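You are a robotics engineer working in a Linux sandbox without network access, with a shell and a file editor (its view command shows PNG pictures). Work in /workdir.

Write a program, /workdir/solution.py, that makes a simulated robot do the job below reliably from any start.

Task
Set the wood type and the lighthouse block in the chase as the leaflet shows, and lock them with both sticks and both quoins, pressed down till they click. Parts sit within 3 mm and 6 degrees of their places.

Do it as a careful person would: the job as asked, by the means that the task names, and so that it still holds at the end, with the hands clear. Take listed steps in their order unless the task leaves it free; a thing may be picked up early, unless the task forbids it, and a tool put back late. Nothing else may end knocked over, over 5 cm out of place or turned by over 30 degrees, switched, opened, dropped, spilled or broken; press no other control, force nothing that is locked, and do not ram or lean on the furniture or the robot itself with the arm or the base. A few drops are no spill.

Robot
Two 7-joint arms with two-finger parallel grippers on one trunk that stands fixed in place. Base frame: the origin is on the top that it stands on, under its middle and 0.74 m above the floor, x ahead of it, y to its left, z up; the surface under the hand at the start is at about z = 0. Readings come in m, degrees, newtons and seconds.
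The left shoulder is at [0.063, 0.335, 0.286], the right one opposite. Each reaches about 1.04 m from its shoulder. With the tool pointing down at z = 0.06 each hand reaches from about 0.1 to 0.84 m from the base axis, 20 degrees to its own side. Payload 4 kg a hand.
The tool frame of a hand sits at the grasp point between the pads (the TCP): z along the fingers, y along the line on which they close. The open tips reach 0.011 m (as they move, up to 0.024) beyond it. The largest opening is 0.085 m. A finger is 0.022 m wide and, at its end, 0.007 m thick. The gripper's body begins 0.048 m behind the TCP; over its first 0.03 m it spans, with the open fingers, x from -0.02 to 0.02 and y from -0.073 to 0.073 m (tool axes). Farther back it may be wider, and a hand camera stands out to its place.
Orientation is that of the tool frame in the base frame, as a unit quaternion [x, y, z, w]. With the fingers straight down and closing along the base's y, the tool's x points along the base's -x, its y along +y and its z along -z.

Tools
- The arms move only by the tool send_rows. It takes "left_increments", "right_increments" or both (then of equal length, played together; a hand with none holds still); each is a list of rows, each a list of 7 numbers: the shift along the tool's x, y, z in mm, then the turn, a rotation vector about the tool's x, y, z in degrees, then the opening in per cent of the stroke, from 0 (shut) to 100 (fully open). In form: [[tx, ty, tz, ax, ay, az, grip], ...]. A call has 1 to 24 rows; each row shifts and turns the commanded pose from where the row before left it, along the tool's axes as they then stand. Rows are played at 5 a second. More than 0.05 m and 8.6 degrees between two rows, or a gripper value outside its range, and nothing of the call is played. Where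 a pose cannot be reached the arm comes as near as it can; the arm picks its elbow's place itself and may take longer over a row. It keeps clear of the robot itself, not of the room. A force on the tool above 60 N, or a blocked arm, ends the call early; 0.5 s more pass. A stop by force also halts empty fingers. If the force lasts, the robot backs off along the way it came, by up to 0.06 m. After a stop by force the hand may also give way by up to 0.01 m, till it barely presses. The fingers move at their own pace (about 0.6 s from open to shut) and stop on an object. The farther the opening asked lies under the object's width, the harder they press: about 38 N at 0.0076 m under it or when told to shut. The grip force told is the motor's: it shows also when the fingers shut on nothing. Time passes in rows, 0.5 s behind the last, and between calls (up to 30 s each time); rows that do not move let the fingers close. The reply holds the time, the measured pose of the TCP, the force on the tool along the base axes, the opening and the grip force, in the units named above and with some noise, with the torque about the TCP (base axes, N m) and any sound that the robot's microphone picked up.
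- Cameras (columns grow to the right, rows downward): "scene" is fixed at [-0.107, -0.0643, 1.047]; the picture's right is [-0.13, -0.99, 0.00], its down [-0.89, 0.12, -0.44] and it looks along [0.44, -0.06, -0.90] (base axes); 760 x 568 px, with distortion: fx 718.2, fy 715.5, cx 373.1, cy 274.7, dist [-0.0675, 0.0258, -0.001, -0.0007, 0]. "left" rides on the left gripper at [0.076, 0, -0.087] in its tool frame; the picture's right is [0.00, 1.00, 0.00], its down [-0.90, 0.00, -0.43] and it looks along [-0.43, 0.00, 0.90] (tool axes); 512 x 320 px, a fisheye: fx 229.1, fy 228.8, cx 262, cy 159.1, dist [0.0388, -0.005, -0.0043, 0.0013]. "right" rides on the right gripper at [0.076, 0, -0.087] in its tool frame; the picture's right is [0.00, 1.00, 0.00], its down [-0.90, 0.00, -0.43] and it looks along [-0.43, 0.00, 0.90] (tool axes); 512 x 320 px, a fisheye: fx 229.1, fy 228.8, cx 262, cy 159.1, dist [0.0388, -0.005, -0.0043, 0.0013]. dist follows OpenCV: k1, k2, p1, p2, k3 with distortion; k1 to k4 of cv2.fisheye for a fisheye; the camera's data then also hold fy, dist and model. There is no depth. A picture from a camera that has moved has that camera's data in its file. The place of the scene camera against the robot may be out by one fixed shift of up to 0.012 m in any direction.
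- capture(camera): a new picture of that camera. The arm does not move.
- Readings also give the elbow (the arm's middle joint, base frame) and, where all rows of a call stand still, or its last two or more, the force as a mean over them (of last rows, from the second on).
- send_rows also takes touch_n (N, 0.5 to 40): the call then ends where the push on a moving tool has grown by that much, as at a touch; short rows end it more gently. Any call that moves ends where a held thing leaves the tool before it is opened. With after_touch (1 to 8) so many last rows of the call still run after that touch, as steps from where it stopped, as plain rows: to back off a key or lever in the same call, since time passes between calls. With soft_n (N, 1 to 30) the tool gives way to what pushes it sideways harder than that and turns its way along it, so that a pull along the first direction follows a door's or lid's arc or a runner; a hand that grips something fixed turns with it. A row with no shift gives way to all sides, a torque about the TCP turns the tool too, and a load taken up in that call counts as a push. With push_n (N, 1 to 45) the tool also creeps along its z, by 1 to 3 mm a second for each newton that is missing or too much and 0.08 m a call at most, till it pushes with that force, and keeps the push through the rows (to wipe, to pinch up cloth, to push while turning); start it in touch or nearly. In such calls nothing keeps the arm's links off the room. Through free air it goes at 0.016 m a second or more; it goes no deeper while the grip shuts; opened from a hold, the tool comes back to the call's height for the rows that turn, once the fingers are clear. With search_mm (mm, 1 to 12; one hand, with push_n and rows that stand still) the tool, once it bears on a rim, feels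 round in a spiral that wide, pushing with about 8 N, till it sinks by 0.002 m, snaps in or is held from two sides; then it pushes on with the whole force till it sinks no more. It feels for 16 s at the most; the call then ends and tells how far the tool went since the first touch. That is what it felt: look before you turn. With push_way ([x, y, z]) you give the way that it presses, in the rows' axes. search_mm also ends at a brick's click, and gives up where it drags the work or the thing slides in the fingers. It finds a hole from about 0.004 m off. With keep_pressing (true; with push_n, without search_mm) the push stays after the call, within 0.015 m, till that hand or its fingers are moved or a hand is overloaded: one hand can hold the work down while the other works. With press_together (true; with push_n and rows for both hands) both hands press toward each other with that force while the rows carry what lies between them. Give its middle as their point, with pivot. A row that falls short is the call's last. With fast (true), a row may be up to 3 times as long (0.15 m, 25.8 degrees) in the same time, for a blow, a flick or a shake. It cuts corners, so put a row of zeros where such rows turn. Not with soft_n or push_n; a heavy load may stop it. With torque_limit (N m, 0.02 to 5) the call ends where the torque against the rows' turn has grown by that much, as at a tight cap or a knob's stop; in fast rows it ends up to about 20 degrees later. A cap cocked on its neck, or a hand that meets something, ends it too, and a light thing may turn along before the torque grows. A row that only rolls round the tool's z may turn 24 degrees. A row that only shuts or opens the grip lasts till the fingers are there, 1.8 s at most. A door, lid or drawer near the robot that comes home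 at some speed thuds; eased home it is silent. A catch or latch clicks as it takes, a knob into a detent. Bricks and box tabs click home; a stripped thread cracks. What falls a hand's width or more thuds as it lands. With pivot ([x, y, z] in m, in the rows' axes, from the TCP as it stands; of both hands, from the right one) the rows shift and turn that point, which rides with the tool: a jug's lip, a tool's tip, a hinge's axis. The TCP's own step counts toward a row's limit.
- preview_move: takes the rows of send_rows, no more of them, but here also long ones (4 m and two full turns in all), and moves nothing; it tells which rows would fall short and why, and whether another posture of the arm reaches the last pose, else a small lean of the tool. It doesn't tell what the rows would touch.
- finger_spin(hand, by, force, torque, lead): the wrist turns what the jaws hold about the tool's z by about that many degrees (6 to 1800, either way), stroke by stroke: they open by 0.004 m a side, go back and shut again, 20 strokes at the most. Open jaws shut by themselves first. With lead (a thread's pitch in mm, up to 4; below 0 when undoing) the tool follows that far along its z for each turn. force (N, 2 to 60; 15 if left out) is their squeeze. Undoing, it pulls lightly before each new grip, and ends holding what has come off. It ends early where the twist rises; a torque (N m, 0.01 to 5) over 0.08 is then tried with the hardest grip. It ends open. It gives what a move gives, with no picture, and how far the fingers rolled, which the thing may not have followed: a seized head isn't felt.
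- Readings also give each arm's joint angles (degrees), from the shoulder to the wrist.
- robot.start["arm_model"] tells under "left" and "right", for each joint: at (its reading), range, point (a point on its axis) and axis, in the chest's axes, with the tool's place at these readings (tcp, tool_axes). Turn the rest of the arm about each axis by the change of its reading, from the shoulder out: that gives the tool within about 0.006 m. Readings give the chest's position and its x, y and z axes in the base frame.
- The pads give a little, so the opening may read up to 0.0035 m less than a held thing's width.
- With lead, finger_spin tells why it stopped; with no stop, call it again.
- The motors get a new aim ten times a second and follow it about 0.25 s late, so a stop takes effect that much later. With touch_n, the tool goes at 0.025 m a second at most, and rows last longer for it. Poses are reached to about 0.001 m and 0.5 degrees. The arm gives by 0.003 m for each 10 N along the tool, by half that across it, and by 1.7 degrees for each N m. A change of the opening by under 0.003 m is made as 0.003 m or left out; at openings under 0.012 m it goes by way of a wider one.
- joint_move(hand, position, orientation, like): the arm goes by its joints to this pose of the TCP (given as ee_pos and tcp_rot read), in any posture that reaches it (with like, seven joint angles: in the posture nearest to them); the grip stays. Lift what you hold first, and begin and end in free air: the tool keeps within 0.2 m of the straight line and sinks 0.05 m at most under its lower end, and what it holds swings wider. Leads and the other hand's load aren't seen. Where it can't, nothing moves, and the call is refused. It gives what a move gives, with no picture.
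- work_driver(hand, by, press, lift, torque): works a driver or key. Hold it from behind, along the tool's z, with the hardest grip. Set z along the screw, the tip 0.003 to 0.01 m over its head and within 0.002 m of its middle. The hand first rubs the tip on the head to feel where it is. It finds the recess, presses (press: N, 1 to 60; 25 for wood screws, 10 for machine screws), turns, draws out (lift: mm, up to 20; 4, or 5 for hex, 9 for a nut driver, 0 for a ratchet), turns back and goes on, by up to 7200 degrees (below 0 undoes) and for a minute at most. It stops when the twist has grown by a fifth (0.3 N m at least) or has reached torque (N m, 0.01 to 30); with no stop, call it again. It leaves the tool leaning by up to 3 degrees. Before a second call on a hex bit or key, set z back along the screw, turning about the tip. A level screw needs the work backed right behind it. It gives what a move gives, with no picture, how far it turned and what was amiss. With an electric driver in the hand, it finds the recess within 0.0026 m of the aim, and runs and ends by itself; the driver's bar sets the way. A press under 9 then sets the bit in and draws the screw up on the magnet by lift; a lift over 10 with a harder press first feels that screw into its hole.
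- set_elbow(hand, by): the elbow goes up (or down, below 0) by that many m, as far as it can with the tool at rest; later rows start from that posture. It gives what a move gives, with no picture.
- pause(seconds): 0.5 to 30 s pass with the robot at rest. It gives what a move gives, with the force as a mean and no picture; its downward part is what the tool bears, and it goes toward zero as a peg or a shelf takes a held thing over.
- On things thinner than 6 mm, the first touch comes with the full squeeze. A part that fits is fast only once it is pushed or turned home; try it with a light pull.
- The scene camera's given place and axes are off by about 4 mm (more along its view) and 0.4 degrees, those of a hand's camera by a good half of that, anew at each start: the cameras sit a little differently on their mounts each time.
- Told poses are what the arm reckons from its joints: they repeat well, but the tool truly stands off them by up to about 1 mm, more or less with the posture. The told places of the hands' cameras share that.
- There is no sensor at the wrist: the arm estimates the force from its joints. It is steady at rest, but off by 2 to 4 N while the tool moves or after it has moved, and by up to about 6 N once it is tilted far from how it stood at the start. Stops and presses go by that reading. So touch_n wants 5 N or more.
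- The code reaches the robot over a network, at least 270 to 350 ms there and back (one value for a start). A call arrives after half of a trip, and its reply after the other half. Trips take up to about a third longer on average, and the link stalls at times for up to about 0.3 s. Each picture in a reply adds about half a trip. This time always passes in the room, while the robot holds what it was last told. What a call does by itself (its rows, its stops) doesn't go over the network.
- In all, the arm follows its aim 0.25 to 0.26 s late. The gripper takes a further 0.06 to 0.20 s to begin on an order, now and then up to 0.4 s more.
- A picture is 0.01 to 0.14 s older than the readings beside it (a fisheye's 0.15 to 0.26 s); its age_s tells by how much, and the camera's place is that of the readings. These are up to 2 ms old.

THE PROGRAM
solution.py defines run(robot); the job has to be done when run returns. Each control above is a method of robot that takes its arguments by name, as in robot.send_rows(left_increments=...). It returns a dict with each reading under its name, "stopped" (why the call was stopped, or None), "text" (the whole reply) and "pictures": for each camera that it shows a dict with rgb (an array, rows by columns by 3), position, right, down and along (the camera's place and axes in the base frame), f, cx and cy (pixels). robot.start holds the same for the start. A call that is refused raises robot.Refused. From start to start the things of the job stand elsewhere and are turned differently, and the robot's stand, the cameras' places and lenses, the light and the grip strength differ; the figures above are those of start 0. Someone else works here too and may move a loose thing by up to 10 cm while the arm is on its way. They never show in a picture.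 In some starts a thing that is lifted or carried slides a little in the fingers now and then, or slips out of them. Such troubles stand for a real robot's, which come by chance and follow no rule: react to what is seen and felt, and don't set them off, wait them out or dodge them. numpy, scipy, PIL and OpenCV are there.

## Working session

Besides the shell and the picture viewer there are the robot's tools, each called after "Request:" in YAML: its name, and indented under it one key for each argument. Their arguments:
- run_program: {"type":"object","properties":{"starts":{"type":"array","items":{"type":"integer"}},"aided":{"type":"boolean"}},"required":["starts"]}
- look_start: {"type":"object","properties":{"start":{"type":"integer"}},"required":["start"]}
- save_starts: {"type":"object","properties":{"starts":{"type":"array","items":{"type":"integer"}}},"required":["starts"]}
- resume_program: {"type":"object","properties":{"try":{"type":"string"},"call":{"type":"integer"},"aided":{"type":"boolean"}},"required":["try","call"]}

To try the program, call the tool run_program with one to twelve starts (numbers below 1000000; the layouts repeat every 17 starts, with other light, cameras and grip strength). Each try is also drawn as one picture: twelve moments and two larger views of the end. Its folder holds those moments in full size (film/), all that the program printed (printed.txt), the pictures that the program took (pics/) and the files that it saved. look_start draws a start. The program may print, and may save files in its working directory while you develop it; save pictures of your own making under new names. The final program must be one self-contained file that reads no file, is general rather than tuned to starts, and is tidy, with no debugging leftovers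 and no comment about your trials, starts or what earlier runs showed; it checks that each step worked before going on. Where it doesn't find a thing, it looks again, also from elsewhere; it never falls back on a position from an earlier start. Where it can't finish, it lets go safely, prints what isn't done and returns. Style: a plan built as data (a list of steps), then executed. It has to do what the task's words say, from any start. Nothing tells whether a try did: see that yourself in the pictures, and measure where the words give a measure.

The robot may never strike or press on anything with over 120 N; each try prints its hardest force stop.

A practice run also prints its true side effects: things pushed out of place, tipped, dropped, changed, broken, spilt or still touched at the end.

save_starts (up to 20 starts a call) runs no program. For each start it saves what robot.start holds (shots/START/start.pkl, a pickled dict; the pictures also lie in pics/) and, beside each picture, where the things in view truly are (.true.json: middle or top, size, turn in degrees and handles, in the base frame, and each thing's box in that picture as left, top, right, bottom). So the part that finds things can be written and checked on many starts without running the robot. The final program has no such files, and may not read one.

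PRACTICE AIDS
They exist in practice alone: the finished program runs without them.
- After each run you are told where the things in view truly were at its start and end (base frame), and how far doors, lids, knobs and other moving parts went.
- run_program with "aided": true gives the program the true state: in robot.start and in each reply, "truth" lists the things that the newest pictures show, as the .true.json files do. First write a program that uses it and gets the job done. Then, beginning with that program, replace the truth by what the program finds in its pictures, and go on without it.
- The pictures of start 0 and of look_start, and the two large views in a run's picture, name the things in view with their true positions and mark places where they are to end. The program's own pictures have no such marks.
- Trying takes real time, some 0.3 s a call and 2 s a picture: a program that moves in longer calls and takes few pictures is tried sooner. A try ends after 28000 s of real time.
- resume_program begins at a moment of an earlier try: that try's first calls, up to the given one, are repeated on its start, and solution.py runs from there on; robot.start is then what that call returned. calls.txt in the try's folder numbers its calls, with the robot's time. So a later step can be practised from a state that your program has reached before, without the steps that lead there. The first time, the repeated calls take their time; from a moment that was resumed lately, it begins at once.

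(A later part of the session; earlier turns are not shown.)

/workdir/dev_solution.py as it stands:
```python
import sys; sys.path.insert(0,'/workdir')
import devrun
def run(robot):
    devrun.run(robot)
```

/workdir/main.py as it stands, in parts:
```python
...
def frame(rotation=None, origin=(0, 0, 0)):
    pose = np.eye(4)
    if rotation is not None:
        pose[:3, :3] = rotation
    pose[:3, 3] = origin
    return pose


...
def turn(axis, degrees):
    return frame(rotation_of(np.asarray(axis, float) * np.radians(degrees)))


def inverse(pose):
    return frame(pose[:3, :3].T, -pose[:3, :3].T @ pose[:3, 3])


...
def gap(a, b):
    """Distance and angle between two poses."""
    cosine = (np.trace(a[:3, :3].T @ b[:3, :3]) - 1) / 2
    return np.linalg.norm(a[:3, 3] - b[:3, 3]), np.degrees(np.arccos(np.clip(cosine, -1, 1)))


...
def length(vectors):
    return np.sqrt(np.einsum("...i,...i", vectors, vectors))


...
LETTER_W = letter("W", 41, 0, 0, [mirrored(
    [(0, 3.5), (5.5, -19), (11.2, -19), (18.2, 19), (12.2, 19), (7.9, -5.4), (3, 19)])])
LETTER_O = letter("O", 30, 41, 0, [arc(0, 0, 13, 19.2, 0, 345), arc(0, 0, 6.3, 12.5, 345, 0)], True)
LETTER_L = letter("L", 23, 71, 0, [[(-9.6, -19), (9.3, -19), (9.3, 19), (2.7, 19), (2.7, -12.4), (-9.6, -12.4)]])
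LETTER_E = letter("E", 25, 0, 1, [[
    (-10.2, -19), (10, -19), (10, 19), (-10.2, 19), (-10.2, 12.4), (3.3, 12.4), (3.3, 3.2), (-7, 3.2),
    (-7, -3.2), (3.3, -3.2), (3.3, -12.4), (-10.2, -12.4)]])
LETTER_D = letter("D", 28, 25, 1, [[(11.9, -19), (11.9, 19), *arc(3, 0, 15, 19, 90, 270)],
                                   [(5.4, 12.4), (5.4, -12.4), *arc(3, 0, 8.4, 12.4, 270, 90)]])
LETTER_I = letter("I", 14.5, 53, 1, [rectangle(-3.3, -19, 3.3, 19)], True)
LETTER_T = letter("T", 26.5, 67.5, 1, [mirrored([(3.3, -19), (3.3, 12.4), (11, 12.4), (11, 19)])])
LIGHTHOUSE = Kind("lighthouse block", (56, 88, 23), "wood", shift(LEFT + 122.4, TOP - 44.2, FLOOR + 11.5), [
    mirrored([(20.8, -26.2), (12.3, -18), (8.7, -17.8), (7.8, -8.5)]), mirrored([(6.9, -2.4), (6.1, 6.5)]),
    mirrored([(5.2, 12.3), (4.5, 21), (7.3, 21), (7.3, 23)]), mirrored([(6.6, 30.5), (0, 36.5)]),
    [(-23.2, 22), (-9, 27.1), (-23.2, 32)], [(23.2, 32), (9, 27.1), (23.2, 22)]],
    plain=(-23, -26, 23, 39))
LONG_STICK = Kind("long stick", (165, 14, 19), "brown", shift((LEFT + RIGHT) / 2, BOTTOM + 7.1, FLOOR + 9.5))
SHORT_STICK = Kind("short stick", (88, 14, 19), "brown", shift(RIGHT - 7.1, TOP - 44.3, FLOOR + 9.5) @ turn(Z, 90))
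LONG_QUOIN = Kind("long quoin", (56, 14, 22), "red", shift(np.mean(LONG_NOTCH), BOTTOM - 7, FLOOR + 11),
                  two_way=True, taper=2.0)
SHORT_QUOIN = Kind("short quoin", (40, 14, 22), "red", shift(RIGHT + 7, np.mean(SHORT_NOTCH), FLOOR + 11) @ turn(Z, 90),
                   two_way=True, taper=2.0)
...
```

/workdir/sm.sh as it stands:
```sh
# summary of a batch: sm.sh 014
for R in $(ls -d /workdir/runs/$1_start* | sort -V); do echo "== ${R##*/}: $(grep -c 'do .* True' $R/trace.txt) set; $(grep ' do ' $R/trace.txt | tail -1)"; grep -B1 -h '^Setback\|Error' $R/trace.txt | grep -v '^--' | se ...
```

```bash
cd /workdir && cat > chk.py <<'E'
import sys; import numpy as np; from main import *
# rows: start: chase x y yaw | W O L E D I T LH SS LS SQ LQ as x y z yaw (mm)
ORDER=[LETTER_W,LETTER_O,LETTER_L,LETTER_E,LETTER_D,LETTER_I,LETTER_T,LIGHTHOUSE,SHORT_STICK,LONG_STICK,SHORT_QUOIN,LONG_QUOIN]
for line in open(sys.argv[1]):
    if not line.strip(): continue
    n,*v=line.replace(',',' ').split(); v=np.array(v,float)
    ch=frame(turn(Z,v[2])[:3,:3],(v[0],v[1],0)); out=[]; worst=0; wa=0
    for k,(x,y,z,a) in zip(ORDER,v[3:].reshape(12,4)):
        p=inverse(ch)@frame(turn(Z,a)[:3,:3],(x,y,z)); d=p[:3,3]-k.place[:3,3]
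        ang=min(gap(p@f,k.place)[1] for f in k.symmetries)
        if 'quoin' in k.name: ang=abs((ang+45)%90-45)
        worst=max(worst,length(d)); wa=max(wa,ang); out.append('%+.0f%+.0f%+.0f'%tuple(d))
    print(n,'worst %.1f mm %.0f deg'%(worst,wa),' '.join(out))
E
cat > e017.txt <<'E'
103 296 -147 14  221 -129 18 14, 255 -120 18 14, 281 -114 18 14, 223 -173 18 14, 249 -167 18 14, 269 -162 18 -166, 289 -157 18 13, 325 -126 18 13, 359 -118 16 -77, 299 -185 16 13, 374 -114 17 -167, 295 -201 17 14
104 292 -65 -15  235 -13 18 -15, 269 -22 18 165, 295 -29 18 -15, 216 -54 18 -15, 242 -61 18 -15, 262 -66 18 -15, 282 -71 18 -15, 328 -61 18 -15, 362 -69 16 75, 277 -100 16 165, 377 -73 17 -15, 266 -113 17 -14
115 259 -76 172  321 -120 18 172, 286 -115 18 -8, 260 -111 18 172, 336 -78 18 172, 309 -74 18 172, 288 -71 18 -8, 268 -68 18 172, 224 -84 18 172, 189 -79 16 82, 270 -39 16 -8, 174 -77 17 172, 279 -25 17 172
116 234 -72 65  173 -119 18 65, 188 -87 18 65, 199 -63 18 65, 209 -145 18 65, 221 -121 18 65, 230 -102 18 -115, 238 -84 18 65, 236 -37 18 65, 251 -5 16 -25, 266 -94 16 -115, 258 9 17 65, 276 -106 17 65
123 258 -75 150  300 -140 18 150, 269 -122 18 150, 246 -109 18 150, 328 -106 18 150, 306 -93 18 150, 287 -82 18 150, 270 -72 18 150, 223 -70 18 150, 192 -52 16 60, 282 -45 16 -30, 178 -45 17 150, 295 -36 17 -30
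126 284 -186 -98  328 -123 18 -98, 323 -159 18 82, 319 -185 18 -98, 285 -109 18 -98, 282 -136 18 -98, 279 -157 18 -98, 276 -177 18 -98, 292 -221 18 -98, 288 -256 16 172, 246 -175 16 -98, 286 -272 17 82, 233 -167 17 82
127 249 -78 -39  218 -7 18 -39, 246 -29 18 141, 266 -46 18 -39, 184 -36 18 -39, 204 -53 18 -39, 221 -66 18 141, 237 -79 18 -39, 283 -88 18 -39, 310 -111 16 -129, 220 -103 16 141, 322 -120 17 -39, 205 -110 17 -39
128 253 -95 -102  302 -36 18 -102, 294 -70 18 -102, 289 -96 18 -102, 260 -19 18 -102, 255 -44 18 -102, 250 -65 18 -102, 246 -85 18 -102, 259 -130 18 -102, 251 -165 16 -12, 217 -81 16 78, 248 -180 17 -102, 204 -72 17 78
129 304 -136 180  372 -172 18 180, 336 -172 18 -1, 310 -172 18 179, 380 -128 18 179, 354 -128 18 179, 333 -128 18 -1, 312 -128 18 179, 271 -149 18 179, 236 -149 16 -91, 310 -98 16 -1, 220 -149 17 179, 317 -84 17 0
130 300 -150 -90  336 -82 18 -90, 336 -117 18 90, 335 -144 18 -90, 292 -73 18 -90, 292 -100 18 -90, 292 -121 18 -90, 291 -142 18 -90, 313 -183 18 -90, 313 -218 16 180, 262 -144 16 90, 313 -234 17 90, 247 -137 17 90
E
python chk.py e017.txt; grep -c snap runs/017_start*/calls.txt; head -5 runs/017_start123/calls.txt
```

```text
103 worst 1.7 mm 1 deg -0+0+0 -0+1+0 -0+0+0 -1+1+0 -1+1+0 -1+1+0 -1+1+0 -0+0+0 -2-0+0 -0+1+0 -0-0+0 -1+0+0
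104 worst 1.6 mm 1 deg -0+0+0 -1+0+0 -0+0+0 +0-0+0 +0-0+0 -0+0+0 -0+0+0 +0-0+0 -1+1+0 +1+1+0 +0+1+0 +0-1+0
115 worst 1.1 mm 0 deg +1-0+0 +1-0+0 +0-1+0 -0+0+0 +1-0+0 +1-0+0 +0-0+0 -0-1+0 -1-0+0 +0+0+0 +0-1+0 +0-1+0
116 worst 1.9 mm 0 deg -0+0+0 -0+0+0 -0+0+0 -0+1+0 -0-0+0 -0-0+0 -1+0+0 -1-0+0 -2-0+0 -0+0+0 -0-1-0 -0-0-0
123 worst 1.2 mm 0 deg -1-0+0 -0-0+0 -0+0+0 +0+1+0 -1+0+0 -0+0+0 -1+0+0 -1-0+0 -1-0+0 +0+0+0 +0+1+0 +0+0+0
126 worst 1.4 mm 0 deg -0-0+0 +1-0+0 +0-1+0 -0-1+0 +1-0+0 +1-0+0 +0-0+0 -0-1+0 -1+1+0 +0-1+0 +1+0+0 +1-1+0
127 worst 1.7 mm 0 deg -0+0+0 -0+1+0 -1+0+0 -1+1+0 -1-0+0 -1+1+0 -1+0+0 -1+0+0 -2-0+0 -1+1+0 -1-0+0 -1-0+0
128 worst 1.1 mm 0 deg +0+0+0 -0-0+0 -0+0+0 +1-0+0 -1+0+0 -0-0+0 -0-0+0 -1-0+0 -1-1+0 -0+0+0 +0-1+0 +1-0+0
129 worst 1.8 mm 1 deg +0+1+0 +1+1+0 +0+1+0 +0+1+0 -0+1+0 -0+1+0 +0+1+0 -1-0+0 -2-0+0 +0+0+0 +0-0+0 -0+0+0
130 worst 1.8 mm 0 deg +0+1+0 -0+1+0 +0-0+0 -1+1+0 -0+1+0 -0+1+0 +0-0+0 -1-0+0 -2-0+0 +0+0+0 +0-0+0 -0-1+0
runs/017_start103/calls.txt:0
runs/017_start104/calls.txt:0
runs/017_start115/calls.txt:0
runs/017_start116/calls.txt:0
runs/017_start123/calls.txt:0
runs/017_start126/calls.txt:0
runs/017_start127/calls.txt:0
runs/017_start128/calls.txt:0
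runs/017_start129/calls.txt:0
runs/017_start130/calls.txt:0
1 3.8 s send_rows
2 9.2 s joint_move
3 12.4 s send_rows
4 27.3 s joint_move
5 29.8 s send_rows
```

```bash
cd /workdir && cp dev_solution.py solution.py && echo 0.25 > faults.txt && for f in t4 t5 t6 t7 t8 t10 t11 t12 t13; do echo "== $f"; head -4 $f.py | cut -c1-200; done
```

```text
== t4
import pickle,sys
from main import *
np.set_printoptions(precision=2,suppress=True,linewidth=170)
L=pickle.load(open('/workdir/runs/008_start0/log.pkl','rb'))
== t5
from rv import *
import time
np.set_printoptions(precision=2)
for name in sys.argv[1:]:
== t6
from dv import *
res={}
for run in RUNS:
    V,t,cams,ch=calrun(run)
== t7
from rv import *
from dv import cmap
np.set_printoptions(precision=2)
def side(run,a,b,k):
== t8
from t7 import *
for run,a,b,k in (('014_start4',248,262,LETTER_T),('014_start4',226,238,LETTER_T),('014_start5',241,249,LETTER_I),('014_start5',284,300,LETTER_I),('014_start7',283,295,LETTER_T)):
    vs,ev,s=side(run,a,b,k); print(run,'%.2f'%s.score,s.centre)
    for v in vs[:5]:
== t10
from rv import *
np.set_printoptions(precision=2)
R=Run('015_start0'); job=R.job(520); step=STEP_OF[SHORT_QUOIN]; k=step.kind
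r=R.L[534][2]; job.room.chase=r['tag']['chase']; name,grip=r['tag']['held']['right']; arm=job.arms[1]; pl=job.planner
== t11
from rv import *
R=Run('015_start5'); job=R.job(209); arm=job.arms[0]; pl=job.planner; k=LETTER_I
print(arm.joints,arm.solve(arm.aim))
prior=job.room.loose[k]; print(prior.centre,prior.pose[:3,2])
== t12
from rv import *
import time
R=Run('015_start12'); job=R.job(340); pl=job.planner; pl.rests=[]; k=SHORT_STICK; step=STEP_OF[k]
for a in job.arms: a.lens=View(R.L[0][2]['pictures'][a.side],a.camera)
== t13
import pickle,json,glob,cv2,numpy as np
from main import *
from mont import mont
ims=[]
```

Request:
run_program:
  starts: [52,53,55,57,58,60,62,64]
  aided: true

```text
start 52: the program ran to its end; ended at 1139 s after 441 calls; force stops 0; side effects: none; picture: runs/018_start52/film.png
truly, at the start (base frame, m): iron chase middle [0.296, -0.147, 0.01], turned 14.0 degrees; letter w block middle [0.191, 0.127, 0.019], turned 35.0 degrees; letter o block middle [0.308, 0.296, 0.021], turned 124.0 degrees; letter l block middle [0.402, 0.189, 0.021], turned -123.0 degrees; letter e block middle [0.226, 0.279, 0.021], turned -135.0 degrees; letter d block middle [0.297, 0.169, 0.021], turned -20.0 degrees; letter i block middle [0.385, 0.265, 0.021], turned -109.0 degrees; letter t block middle [0.2, 0.208, 0.021], turned -51.0 degrees; lighthouse block middle [0.416, -0.322, 0.021], turned 7.0 degrees; short stick middle [0.225, -0.327, 0.019], turned -112.0 degrees; long stick middle [0.205, -0.414, 0.018], turned 10.0 degrees; short quoin middle [0.381, -0.465, 0.016], turned 166.0 degrees; long quoin middle [0.289, -0.318, 0.016], turned 135.0 degrees; forme leaflet middle [0.596, -0.212, 0.133], turned -95.0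 degrees; furniture board middle [0.34, -0.4, 0.005], turned -90.0 degrees; type board middle [0.317, 0.188, 0.005], turned -85.0 degrees
truly, at the end (base frame, m): iron chase middle [0.295, -0.147, 0.01], turned 14.0 degrees; letter w block middle [0.221, -0.129, 0.018], turned 14.0 degrees; letter o block middle [0.255, -0.12, 0.018], turned 14.0 degrees; letter l block middle [0.281, -0.114, 0.018], turned 14.0 degrees; letter e block middle [0.223, -0.173, 0.018], turned 14.0 degrees; letter d block middle [0.249, -0.167, 0.018], turned 14.0 degrees; letter i block middle [0.269, -0.162, 0.018], turned -166.0 degrees; letter t block middle [0.289, -0.157, 0.018], turned 14.0 degrees; lighthouse block middle [0.324, -0.126, 0.018], turned 13.0 degrees; short stick middle [0.358, -0.118, 0.016], turned -77.0 degrees; long stick middle [0.298, -0.185, 0.016], turned 13.0 degrees; short quoin middle [0.374, -0.114, 0.017], turned -166.0 degrees; long quoin middle [0.295, -0.201, 0.017], turned 14.0 degrees; blue t-shirt middle [0.331, 0.438, 0.032], its own corners (two of the hem, then the upper outer ends) [[0.335, 0.359, 0.001], [0.327, 0.431, 0.001], [0.429, 0.487, 0.001], [0.254, 0.383, 0.001]], the middle of its top edge [0.353, 0.522, 0.005], 21% lying open; yellow cloth middle [0.327, -0.725, 0.021], its own corners [[0.269, -0.7, 0.001], [0.299, -0.81, 0.001], [0.358, -0.815, 0.001], [0.422, -0.613, 0.002]], 27% lying open; furniture board middle [0.34, -0.4, 0.005], turned -90.0 degrees
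The forme is set and locked.
calls 442 t 1174 cpu 57 MB 254

start 53: the program ran to its end; ended at 1325 s after 482 calls; force stops 0; side effects: none; picture: runs/018_start53/film.png
truly, at the start (base frame, m): iron chase middle [0.292, -0.065, 0.01], turned -15.0 degrees; letter w block middle [0.197, 0.273, 0.021], turned -125.0 degrees; letter o block middle [0.234, 0.368, 0.021], turned -43.0 degrees; letter l block middle [0.357, 0.171, 0.021], turned 179.0 degrees; letter e block middle [0.284, 0.262, 0.021], turned -62.0 degrees; letter d block middle [0.186, 0.189, 0.019], turned 121.0 degrees; letter i block middle [0.456, 0.225, 0.018], turned -53.0 degrees; letter t block middle [0.277, 0.201, 0.021], turned -54.0 degrees; lighthouse block middle [0.403, -0.275, 0.021], turned 69.0 degrees; short stick middle [0.409, -0.381, 0.019], turned 119.0 degrees; long stick middle [0.236, -0.276, 0.019], turned -76.0 degrees; short quoin middle [0.336, -0.387, 0.016], turned 22.0 degrees; long quoin middle [0.313, -0.314, 0.016], turned 82.0 degrees; forme leaflet middle [0.604, -0.022, 0.133], turned -89.0 degrees; furniture board middle [0.34, -0.3, 0.005], turned -90.0 degrees; type board middle [0.32, 0.28, 0.005], turned -90.0 degrees
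truly, at the end (base frame, m): iron chase middle [0.292, -0.065, 0.01], turned -15.0 degrees; letter w block middle [0.235, -0.013, 0.018], turned -15.0 degrees; letter o block middle [0.269, -0.022, 0.018], turned 165.0 degrees; letter l block middle [0.295, -0.029, 0.018], turned -15.0 degrees; letter e block middle [0.216, -0.054, 0.018], turned -15.0 degrees; letter d block middle [0.242, -0.061, 0.018], turned -15.0 degrees; letter i block middle [0.262, -0.066, 0.018], turned 165.0 degrees; letter t block middle [0.282, -0.071, 0.018], turned -15.0 degrees; lighthouse block middle [0.328, -0.061, 0.018], turned -15.0 degrees; short stick middle [0.362, -0.069, 0.016], turned 75.0 degrees; long stick middle [0.277, -0.1, 0.016], turned 165.0 degrees; short quoin middle [0.377, -0.073, 0.017], turned -15.0 degrees; long quoin middle [0.266, -0.113, 0.017], turned -14.0 degrees; blue t-shirt middle [0.331, 0.538, 0.032], its own corners (two of the hem, then the upper outer ends) [[0.335, 0.459, 0.001], [0.327, 0.531, 0.001], [0.429, 0.587, 0.001], [0.254, 0.483, 0.001]], the middle of its top edge [0.353, 0.622, 0.005], 21% lying open; yellow cloth middle [0.327, -0.625, 0.021], its own corners [[0.269, -0.6, 0.001], [0.299, -0.71, 0.001], [0.358, -0.715, 0.001], [0.422, -0.512, 0.002]], 27% lying open; furniture board middle [0.34, -0.3, 0.005], turned -90.0 degrees
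The forme is set and locked.
calls 483 t 1438 cpu 119 MB 261

start 55: the program ran to its end; ended at 1448 s after 546 calls; force stops 0; side effects: none; picture: runs/018_start55/film.png
truly, at the start (base frame, m): iron chase middle [0.258, -0.075, 0.01], turned 150.0 degrees; letter w block middle [0.132, 0.262, 0.018], turned -78.0 degrees; letter o block middle [0.192, 0.135, 0.021], turned -126.0 degrees; letter l block middle [0.328, 0.183, 0.021], turned 31.0 degrees; letter e block middle [0.249, 0.212, 0.021], turned 8.0 degrees; letter d block middle [0.214, 0.283, 0.021], turned -30.0 degrees; letter i block middle [0.39, 0.22, 0.021], turned 170.0 degrees; letter t block middle [0.213, 0.364, 0.013], turned -139.0 degrees; lighthouse block middle [0.309, -0.276, 0.021], turned -21.0 degrees; short stick middle [0.354, -0.403, 0.019], turned -93.0 degrees; long stick middle [0.163, -0.342, 0.019], turned -108.0 degrees; short quoin middle [0.302, -0.446, 0.016], turned 77.0 degrees; long quoin middle [0.221, -0.355, 0.016], turned -71.0 degrees; forme leaflet middle [0.54, -0.04, 0.133], turned -94.0 degrees; furniture board middle [0.271, -0.354, 0.005], turned -93.0 degrees; type board middle [0.27, 0.23, 0.005], turned -90.0 degrees
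truly, at the end (base frame, m): iron chase middle [0.258, -0.075, 0.01], turned 150.0 degrees; letter w block middle [0.3, -0.14, 0.018], turned 150.0 degrees; letter o block middle [0.269, -0.122, 0.018], turned 150.0 degrees; letter l block middle [0.246, -0.109, 0.018], turned 150.0 degrees; letter e block middle [0.329, -0.106, 0.018], turned 150.0 degrees; letter d block middle [0.306, -0.093, 0.018], turned 150.0 degrees; letter i block middle [0.287, -0.082, 0.018], turned 150.0 degrees; letter t block middle [0.27, -0.072, 0.018], turned 150.0 degrees; lighthouse block middle [0.223, -0.07, 0.018], turned 150.0 degrees; short stick middle [0.192, -0.052, 0.016], turned 60.0 degrees; long stick middle [0.282, -0.045, 0.016], turned -30.0 degrees; short quoin middle [0.178, -0.045, 0.017], turned 150.0 degrees; long quoin middle [0.296, -0.036, 0.017], turned 150.0 degrees; blue t-shirt middle [0.281, 0.488, 0.032], its own corners (two of the hem, then the upper outer ends) [[0.285, 0.409, 0.001], [0.277, 0.481, 0.001], [0.379, 0.537, 0.001], [0.204, 0.433, 0.001]], the middle of its top edge [0.303, 0.572, 0.005], 21% lying open; yellow cloth middle [0.277, -0.675, 0.021], its own corners [[0.219, -0.65, 0.001], [0.249, -0.76, 0.001], [0.308, -0.765, 0.001], [0.372, -0.563, 0.002]], 27% lying open; furniture board middle [0.271, -0.354, 0.005], turned -93.0 degrees
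The forme is set and locked.
calls 547 t 1523 cpu 98 MB 262

start 57: the program ran to its end; ended at 1304 s after 495 calls; force stops 0; side effects: none; picture: runs/018_start57/film.png
truly, at the start (base frame, m): iron chase middle [0.283, -0.122, 0.01], turned 33.0 degrees; letter w block middle [0.455, 0.159, 0.017], turned -72.0 degrees; letter o block middle [0.245, 0.242, 0.021], turned -96.0 degrees; letter l block middle [0.325, 0.241, 0.021], turned 80.0 degrees; letter e block middle [0.167, 0.166, 0.012], turned -132.0 degrees; letter d block middle [0.447, 0.248, 0.018], turned 142.0 degrees; letter i block middle [0.324, 0.174, 0.021], turned 92.0 degrees; letter t block middle [0.246, 0.119, 0.021], turned -20.0 degrees; lighthouse block middle [0.4, -0.338, 0.021], turned 90.0 degrees; short stick middle [0.46, -0.425, 0.019], turned -52.0 degrees; long stick middle [0.25, -0.4, 0.019], turned -90.0 degrees; short quoin middle [0.365, -0.464, 0.016], turned 20.0 degrees; long quoin middle [0.304, -0.376, 0.016], turned 119.0 degrees; forme leaflet middle [0.613, -0.153, 0.133], turned -85.0 degrees; type board middle [0.313, 0.201, 0.005], turned -87.0 degrees; furniture board middle [0.34, -0.4, 0.005], turned -90.0 degrees
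truly, at the end (base frame, m): iron chase middle [0.283, -0.122, 0.01], turned 33.0 degrees; letter w block middle [0.206, -0.13, 0.018], turned 33.0 degrees; letter o block middle [0.236, -0.11, 0.018], turned -147.0 degrees; letter l block middle [0.259, -0.096, 0.018], turned 33.0 degrees; letter e block middle [0.224, -0.171, 0.018], turned 33.0 degrees; letter d block middle [0.246, -0.157, 0.018], turned 33.0 degrees; letter i block middle [0.264, -0.145, 0.018], turned 33.0 degrees; letter t block middle [0.281, -0.134, 0.018], turned 33.0 degrees; lighthouse block middle [0.304, -0.094, 0.018], turned 33.0 degrees; short stick middle [0.334, -0.075, 0.016], turned -57.0 degrees; long stick middle [0.299, -0.158, 0.016], turned -148.0 degrees; short quoin middle [0.347, -0.066, 0.017], turned 33.0 degrees; long quoin middle [0.301, -0.174, 0.017], turned -147.0 degrees; blue t-shirt middle [0.331, 0.438, 0.032], its own corners (two of the hem, then the upper outer ends) [[0.335, 0.359, 0.001], [0.327, 0.431, 0.001], [0.429, 0.487, 0.001], [0.254, 0.383, 0.001]], the middle of its top edge [0.353, 0.522, 0.005], 21% lying open; yellow cloth middle [0.327, -0.725, 0.021], its own corners [[0.269, -0.7, 0.001], [0.299, -0.81, 0.001], [0.358, -0.815, 0.001], [0.422, -0.613, 0.002]], 27% lying open; furniture board middle [0.34, -0.4, 0.005], turned -90.0 degrees
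The forme is set and locked.
calls 496 t 1365 cpu 83 MB 251

start 58: the program ran to its end; ended at 1484 s after 546 calls; force stops 0; side effects: none; picture: runs/018_start58/film.png
truly, at the start (base frame, m): iron chase middle [0.283, -0.186, 0.01], turned -98.0 degrees; letter w block middle [0.244, 0.135, 0.021], turned -107.0 degrees; letter o block middle [0.368, 0.15, 0.021], turned -103.0 degrees; letter l block middle [0.162, 0.148, 0.021], turned 109.0 degrees; letter e block middle [0.158, 0.203, 0.021], turned -161.0 degrees; letter d block middle [0.229, 0.006, 0.017], turned 104.0 degrees; letter i block middle [0.221, 0.228, 0.021], turned 122.0 degrees; letter t block middle [0.114, 0.04, 0.013], turned 1.0 degrees; lighthouse block middle [0.35, -0.388, 0.021], turned 90.0 degrees; short stick middle [0.364, -0.497, 0.019], turned -116.0 degrees; long stick middle [0.207, -0.517, 0.019], turned 108.0 degrees; short quoin middle [0.43, -0.511, 0.007], turned -177.0 degrees; long quoin middle [0.251, -0.341, 0.016], turned 173.0 degrees; forme leaflet middle [0.545, -0.176, 0.133], turned -89.0 degrees; furniture board middle [0.29, -0.45, 0.005], turned -90.0 degrees; yellow cloth middle [0.277, -0.775, 0.021], its own corners [[0.219, -0.75, 0.001], [0.249, -0.86, 0.001], [0.308, -0.865, 0.001], [0.372, -0.662, 0.002]], 27% lying open
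truly, at the end (base frame, m): iron chase middle [0.284, -0.186, 0.01], turned -98.0 degrees; letter w block middle [0.328, -0.123, 0.018], turned -98.0 degrees; letter o block middle [0.323, -0.158, 0.018], turned 82.0 degrees; letter l block middle [0.32, -0.185, 0.018], turned -98.0 degrees; letter e block middle [0.285, -0.109, 0.018], turned -98.0 degrees; letter d block middle [0.282, -0.136, 0.018], turned -98.0 degrees; letter i block middle [0.279, -0.157, 0.018], turned -98.0 degrees; letter t block middle [0.276, -0.177, 0.018], turned -98.0 degrees; lighthouse block middle [0.292, -0.221, 0.018], turned -98.0 degrees; short stick middle [0.288, -0.256, 0.016], turned 172.0 degrees; long stick middle [0.247, -0.175, 0.016], turned -98.0 degrees; short quoin middle [0.286, -0.271, 0.017], turned 83.0 degrees; long quoin middle [0.233, -0.167, 0.017], turned -97.0 degrees; furniture board middle [0.29, -0.45, 0.005], turned -90.0 degrees; yellow cloth middle [0.277, -0.775, 0.021], its own corners [[0.219, -0.75, 0.001], [0.249, -0.86, 0.001], [0.308, -0.865, 0.001], [0.372, -0.662, 0.002]], 27% lying open
The forme is set and locked.
calls 547 t 1523 cpu 93 MB 264

start 60: the program ran to its end; ended at 1423 s after 525 calls; force stops 0; side effects: none; picture: runs/018_start60/film.png
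truly, at the start (base frame, m): iron chase middle [0.253, -0.095, 0.01], turned -102.0 degrees; letter w block middle [0.276, 0.206, 0.021], turned -7.0 degrees; letter o block middle [0.256, 0.32, 0.021], turned 21.0 degrees; letter l block middle [0.234, 0.131, 0.021], turned -16.0 degrees; letter e block middle [0.133, 0.111, 0.015], turned -161.0 degrees; letter d block middle [0.403, 0.322, 0.019], turned 133.0 degrees; letter i block middle [0.334, 0.244, 0.021], turned 6.0 degrees; letter t block middle [0.196, 0.329, 0.021], turned 67.0 degrees; lighthouse block middle [0.363, -0.293, 0.021], turned 0.0 degrees; short stick middle [0.42, -0.377, 0.018], turned 167.0 degrees; long stick middle [0.2, -0.35, 0.019], turned -90.0 degrees; short quoin middle [0.282, -0.442, 0.016], turned 129.0 degrees; long quoin middle [0.28, -0.379, 0.016], turned 30.0 degrees; forme leaflet middle [0.559, -0.104, 0.133], turned -98.0 degrees; furniture board middle [0.29, -0.35, 0.005], turned -90.0 degrees; yellow cloth middle [0.277, -0.675, 0.021], its own corners [[0.219, -0.65, 0.001], [0.249, -0.76, 0.001], [0.308, -0.765, 0.001], [0.372, -0.563, 0.002]], 27% lying open
truly, at the end (base frame, m): iron chase middle [0.253, -0.095, 0.01], turned -102.0 degrees; letter w block middle [0.302, -0.036, 0.018], turned -102.0 degrees; letter o block middle [0.294, -0.07, 0.018], turned -102.0 degrees; letter l block middle [0.289, -0.096, 0.018], turned -102.0 degrees; letter e block middle [0.26, -0.019, 0.018], turned -102.0 degrees; letter d block middle [0.255, -0.045, 0.018], turned -102.0 degrees; letter i block middle [0.25, -0.065, 0.018], turned 78.0 degrees; letter t block middle [0.246, -0.085, 0.018], turned -102.0 degrees; lighthouse block middle [0.259, -0.13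, 0.018], turned -102.0 degrees; short stick middle [0.252, -0.165, 0.016], turned -12.0 degrees; long stick middle [0.217, -0.082, 0.016], turned 78.0 degrees; short quoin middle [0.248, -0.18, 0.017], turned -102.0 degrees; long quoin middle [0.204, -0.072, 0.017], turned 78.0 degrees; blue t-shirt middle [0.281, 0.488, 0.032], its own corners (two of the hem, then the upper outer ends) [[0.285, 0.409, 0.001], [0.277, 0.481, 0.001], [0.379, 0.537, 0.001], [0.204, 0.433, 0.001]], the middle of its top edge [0.303, 0.572, 0.005], 21% lying open; yellow cloth middle [0.277, -0.675, 0.021], its own corners [[0.219, -0.65, 0.001], [0.249, -0.76, 0.001], [0.308, -0.765, 0.001], [0.372, -0.563, 0.002]], 27% lying open; furniture board middle [0.29, -0.35, 0.005], turned -90.0 degrees
The forme is set and locked.
calls 526 t 1462 cpu 81 MB 256

start 62: the program ran to its end; ended at 1181 s after 456 calls; force stops 0; side effects: none; picture: runs/018_start62/film.png
truly, at the start (base frame, m): iron chase middle [0.3, -0.15, 0.01], turned -90.0 degrees; letter w block middle [0.238, 0.201, 0.021], turned -124.0 degrees; letter o block middle [0.181, 0.127, 0.017], turned -165.0 degrees; letter l block middle [0.245, 0.061, 0.021], turned 149.0 degrees; letter e block middle [0.339, 0.179, 0.021], turned -11.0 degrees; letter d block middle [0.343, 0.251, 0.021], turned -20.0 degrees; letter i block middle [0.396, 0.178, 0.021], turned 120.0 degrees; letter t block middle [0.394, 0.268, 0.021], turned -174.0 degrees; lighthouse block middle [0.348, -0.393, 0.021], turned -128.0 degrees; short stick middle [0.451, -0.509, 0.019], turned 119.0 degrees; long stick middle [0.214, -0.425, 0.018], turned -139.0 degrees; short quoin middle [0.326, -0.509, 0.016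], turned -97.0 degrees; long quoin middle [0.413, -0.263, 0.007], turned -39.0 degrees; forme leaflet middle [0.604, -0.112, 0.133], turned -91.0 degrees; type board middle [0.319, 0.156, 0.005], turned -87.0 degrees; furniture board middle [0.34, -0.4, 0.005], turned -90.0 degrees
truly, at the end (base frame, m): iron chase middle [0.3, -0.15, 0.01], turned -90.0 degrees; letter w block middle [0.336, -0.082, 0.018], turned -90.0 degrees; letter o block middle [0.336, -0.117, 0.018], turned 90.0 degrees; letter l block middle [0.335, -0.144, 0.018], turned -90.0 degrees; letter e block middle [0.292, -0.073, 0.018], turned -90.0 degrees; letter d block middle [0.292, -0.1, 0.018], turned -90.0 degrees; letter i block middle [0.291, -0.121, 0.018], turned -90.0 degrees; letter t block middle [0.291, -0.142, 0.018], turned -90.0 degrees; lighthouse block middle [0.313, -0.183, 0.018], turned -90.0 degrees; short stick middle [0.313, -0.218, 0.016], turned 180.0 degrees; long stick middle [0.262, -0.144, 0.016], turned 90.0 degrees; short quoin middle [0.313, -0.234, 0.017], turned 90.0 degrees; long quoin middle [0.247, -0.137, 0.017], turned 90.0 degrees; blue t-shirt middle [0.331, 0.438, 0.032], its own corners (two of the hem, then the upper outer ends) [[0.335, 0.359, 0.001], [0.327, 0.431, 0.001], [0.429, 0.487, 0.001], [0.254, 0.383, 0.001]], the middle of its top edge [0.353, 0.522, 0.005], 21% lying open; yellow cloth middle [0.327, -0.725, 0.021], its own corners [[0.269, -0.7, 0.001], [0.299, -0.81, 0.001], [0.358, -0.815, 0.001], [0.422, -0.612, 0.002]], 27% lying open; furniture board middle [0.34, -0.4, 0.005], turned -90.0 degrees
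The forme is set and locked.
calls 457 t 1243 cpu 62 MB 252

start 64: the program ran to its end; ended at 1181 s after 439 calls; force stops 0; side effects: none; picture: runs/018_start64/film.png
truly, at the start (base frame, m): iron chase middle [0.258, -0.076, 0.01], turned 172.0 degrees; letter w block middle [0.197, 0.278, 0.021], turned 2.0 degrees; letter o block middle [0.305, 0.334, 0.021], turned -173.0 degrees; letter l block middle [0.379, 0.176, 0.021], turned 105.0 degrees; letter e block middle [0.282, 0.176, 0.021], turned 38.0 degrees; letter d block middle [0.137, 0.154, 0.016], turned 85.0 degrees; letter i block middle [0.201, 0.107, 0.019], turned -7.0 degrees; letter t block middle [0.219, 0.175, 0.021], turned 88.0 degrees; lighthouse block middle [0.25, -0.289, 0.021], turned 102.0 degrees; short stick middle [0.419, -0.443, 0.01], turned -101.0 degrees; long stick middle [0.175, -0.351, 0.019], turned -95.0 degrees; short quoin middle [0.206, -0.427, 0.016], turned 160.0 degrees; long quoin middle [0.282, -0.389, 0.016], turned 141.0 degrees; forme leaflet middle [0.553, -0.081, 0.133], turned -94.0 degrees; furniture board middle [0.264, -0.358, 0.005], turned -95.0 degrees; yellow cloth middle [0.277, -0.675, 0.021], its own corners [[0.219, -0.65, 0.001], [0.249, -0.76, 0.001], [0.308, -0.765, 0.001], [0.372, -0.563, 0.002]], 27% lying open
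truly, at the end (base frame, m): iron chase middle [0.259, -0.076, 0.01], turned 172.0 degrees; letter w block middle [0.321, -0.12, 0.018], turned 172.0 degrees; letter o block middle [0.286, -0.115, 0.018], turned -8.0 degrees; letter l block middle [0.26, -0.111, 0.018], turned 172.0 degrees; letter e block middle [0.336, -0.078, 0.018], turned 172.0 degrees; letter d block middle [0.309, -0.074, 0.018], turned 172.0 degrees; letter i block middle [0.288, -0.071, 0.018], turned -8.0 degrees; letter t block middle [0.268, -0.068, 0.018], turned 172.0 degrees; lighthouse block middle [0.224, -0.084, 0.018], turned 172.0 degrees; short stick middle [0.189, -0.079, 0.016], turned 82.0 degrees; long stick middle [0.27, -0.039, 0.016], turned -8.0 degrees; short quoin middle [0.173, -0.077, 0.017], turned 172.0 degrees; long quoin middle [0.279, -0.025, 0.017], turned 172.0 degrees; blue t-shirt middle [0.281, 0.488, 0.032], its own corners (two of the hem, then the upper outer ends) [[0.285, 0.409, 0.001], [0.277, 0.481, 0.001], [0.379, 0.537, 0.001], [0.204, 0.433, 0.001]], the middle of its top edge [0.303, 0.572, 0.005], 21% lying open; yellow cloth middle [0.277, -0.675, 0.021], its own corners [[0.219, -0.65, 0.001], [0.249, -0.76, 0.001], [0.308, -0.765, 0.001], [0.372, -0.563, 0.002]], 27% lying open; furniture board middle [0.264, -0.358, 0.005], turned -95.0 degrees
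The forme is set and locked.
calls 440 t 1241 cpu 62 MB 230
```

```bash
cd /workdir && cp main.py solution.py && bash sm.sh 018 14; grep -h FAULT runs/018*/trace.txt
```

```text
== 018_start52: 12 set; 387-439 do sq True t=1166
  270-272 pick	the long stick does not seem to lie as it did.
== 018_start53: 12 set; 429-480 do sq True t=1430
  88-90 insert	let go on purpose.
  121-126 pick	the letter O does not seem to lie as it did.
  194-196 insert	let go on purpose.
      (+1)
== 018_start55: 12 set; 473-545 do sq True t=1518
  197-202 pick	the left arm : the held thing left the tool; 
  258-259 put_down	the left arm : the held thing left the tool; 
  427-428 insert	the right arm : the held thing left the tool; 
  514-516 insert	let go on purpose.
== 018_start57: 12 set; 441-493 do sq True t=1359
  61-64 insert	let go on purpose.
      (+3)
== 018_start58: 12 set; 485-544 do sq True t=1514
  82-85 pick	the letter O does not seem to lie as it did.
  119-122 insert	let go on purpose.
      (+2)
== 018_start60: 12 set; 478-523 do sq True t=1455
  165-167 insert	let go on purpose.
      (+1)
  409-411 put_down	the right arm : the held thing left the tool; 
  419-421 pick	the long quoin does not seem to lie as it did.
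  431-432 put_down	the left arm : the held thing left the tool; 
== 018_start62: 12 set; 414-454 do sq True t=1236
  90-92 insert	let go on purpose.
      (+2)
== 018_start64: 12 set; 394-438 do sq True t=1237
  63-66 insert	let go on purpose.
FAULT drop at [-23.6 -71.8  91.5]
FAULT drop at [ 18.1 -11.6  96.9]
FAULT drop at [ 17.7 -36.9  92.9]
FAULT drop at [-18.9  -1.8  94.5]
FAULT drop at [ -2.6 -21.3  88.4]
FAULT drop at [-95.9 -73.3  94.6]
FAULT drop at [82.2 32.4 89.9]
FAULT drop at [11.7 34.8 94.9]
FAULT drop at [-50.  -55.3  86.1]
FAULT drop at [-86.5 -40.8  96.4]
FAULT drop at [-12.  -47.4  98.4]
FAULT drop at [ -3.1 -64.8  89.7]
FAULT drop at [-97.2 -34.5  93.2]
FAULT drop at [16.8 15.2 97.8]
FAULT drop at [-0.5  6.2 95.8]
FAULT drop at [46.7 20.6 99.3]
FAULT drop at [-53.2 -57.1  89.5]
```

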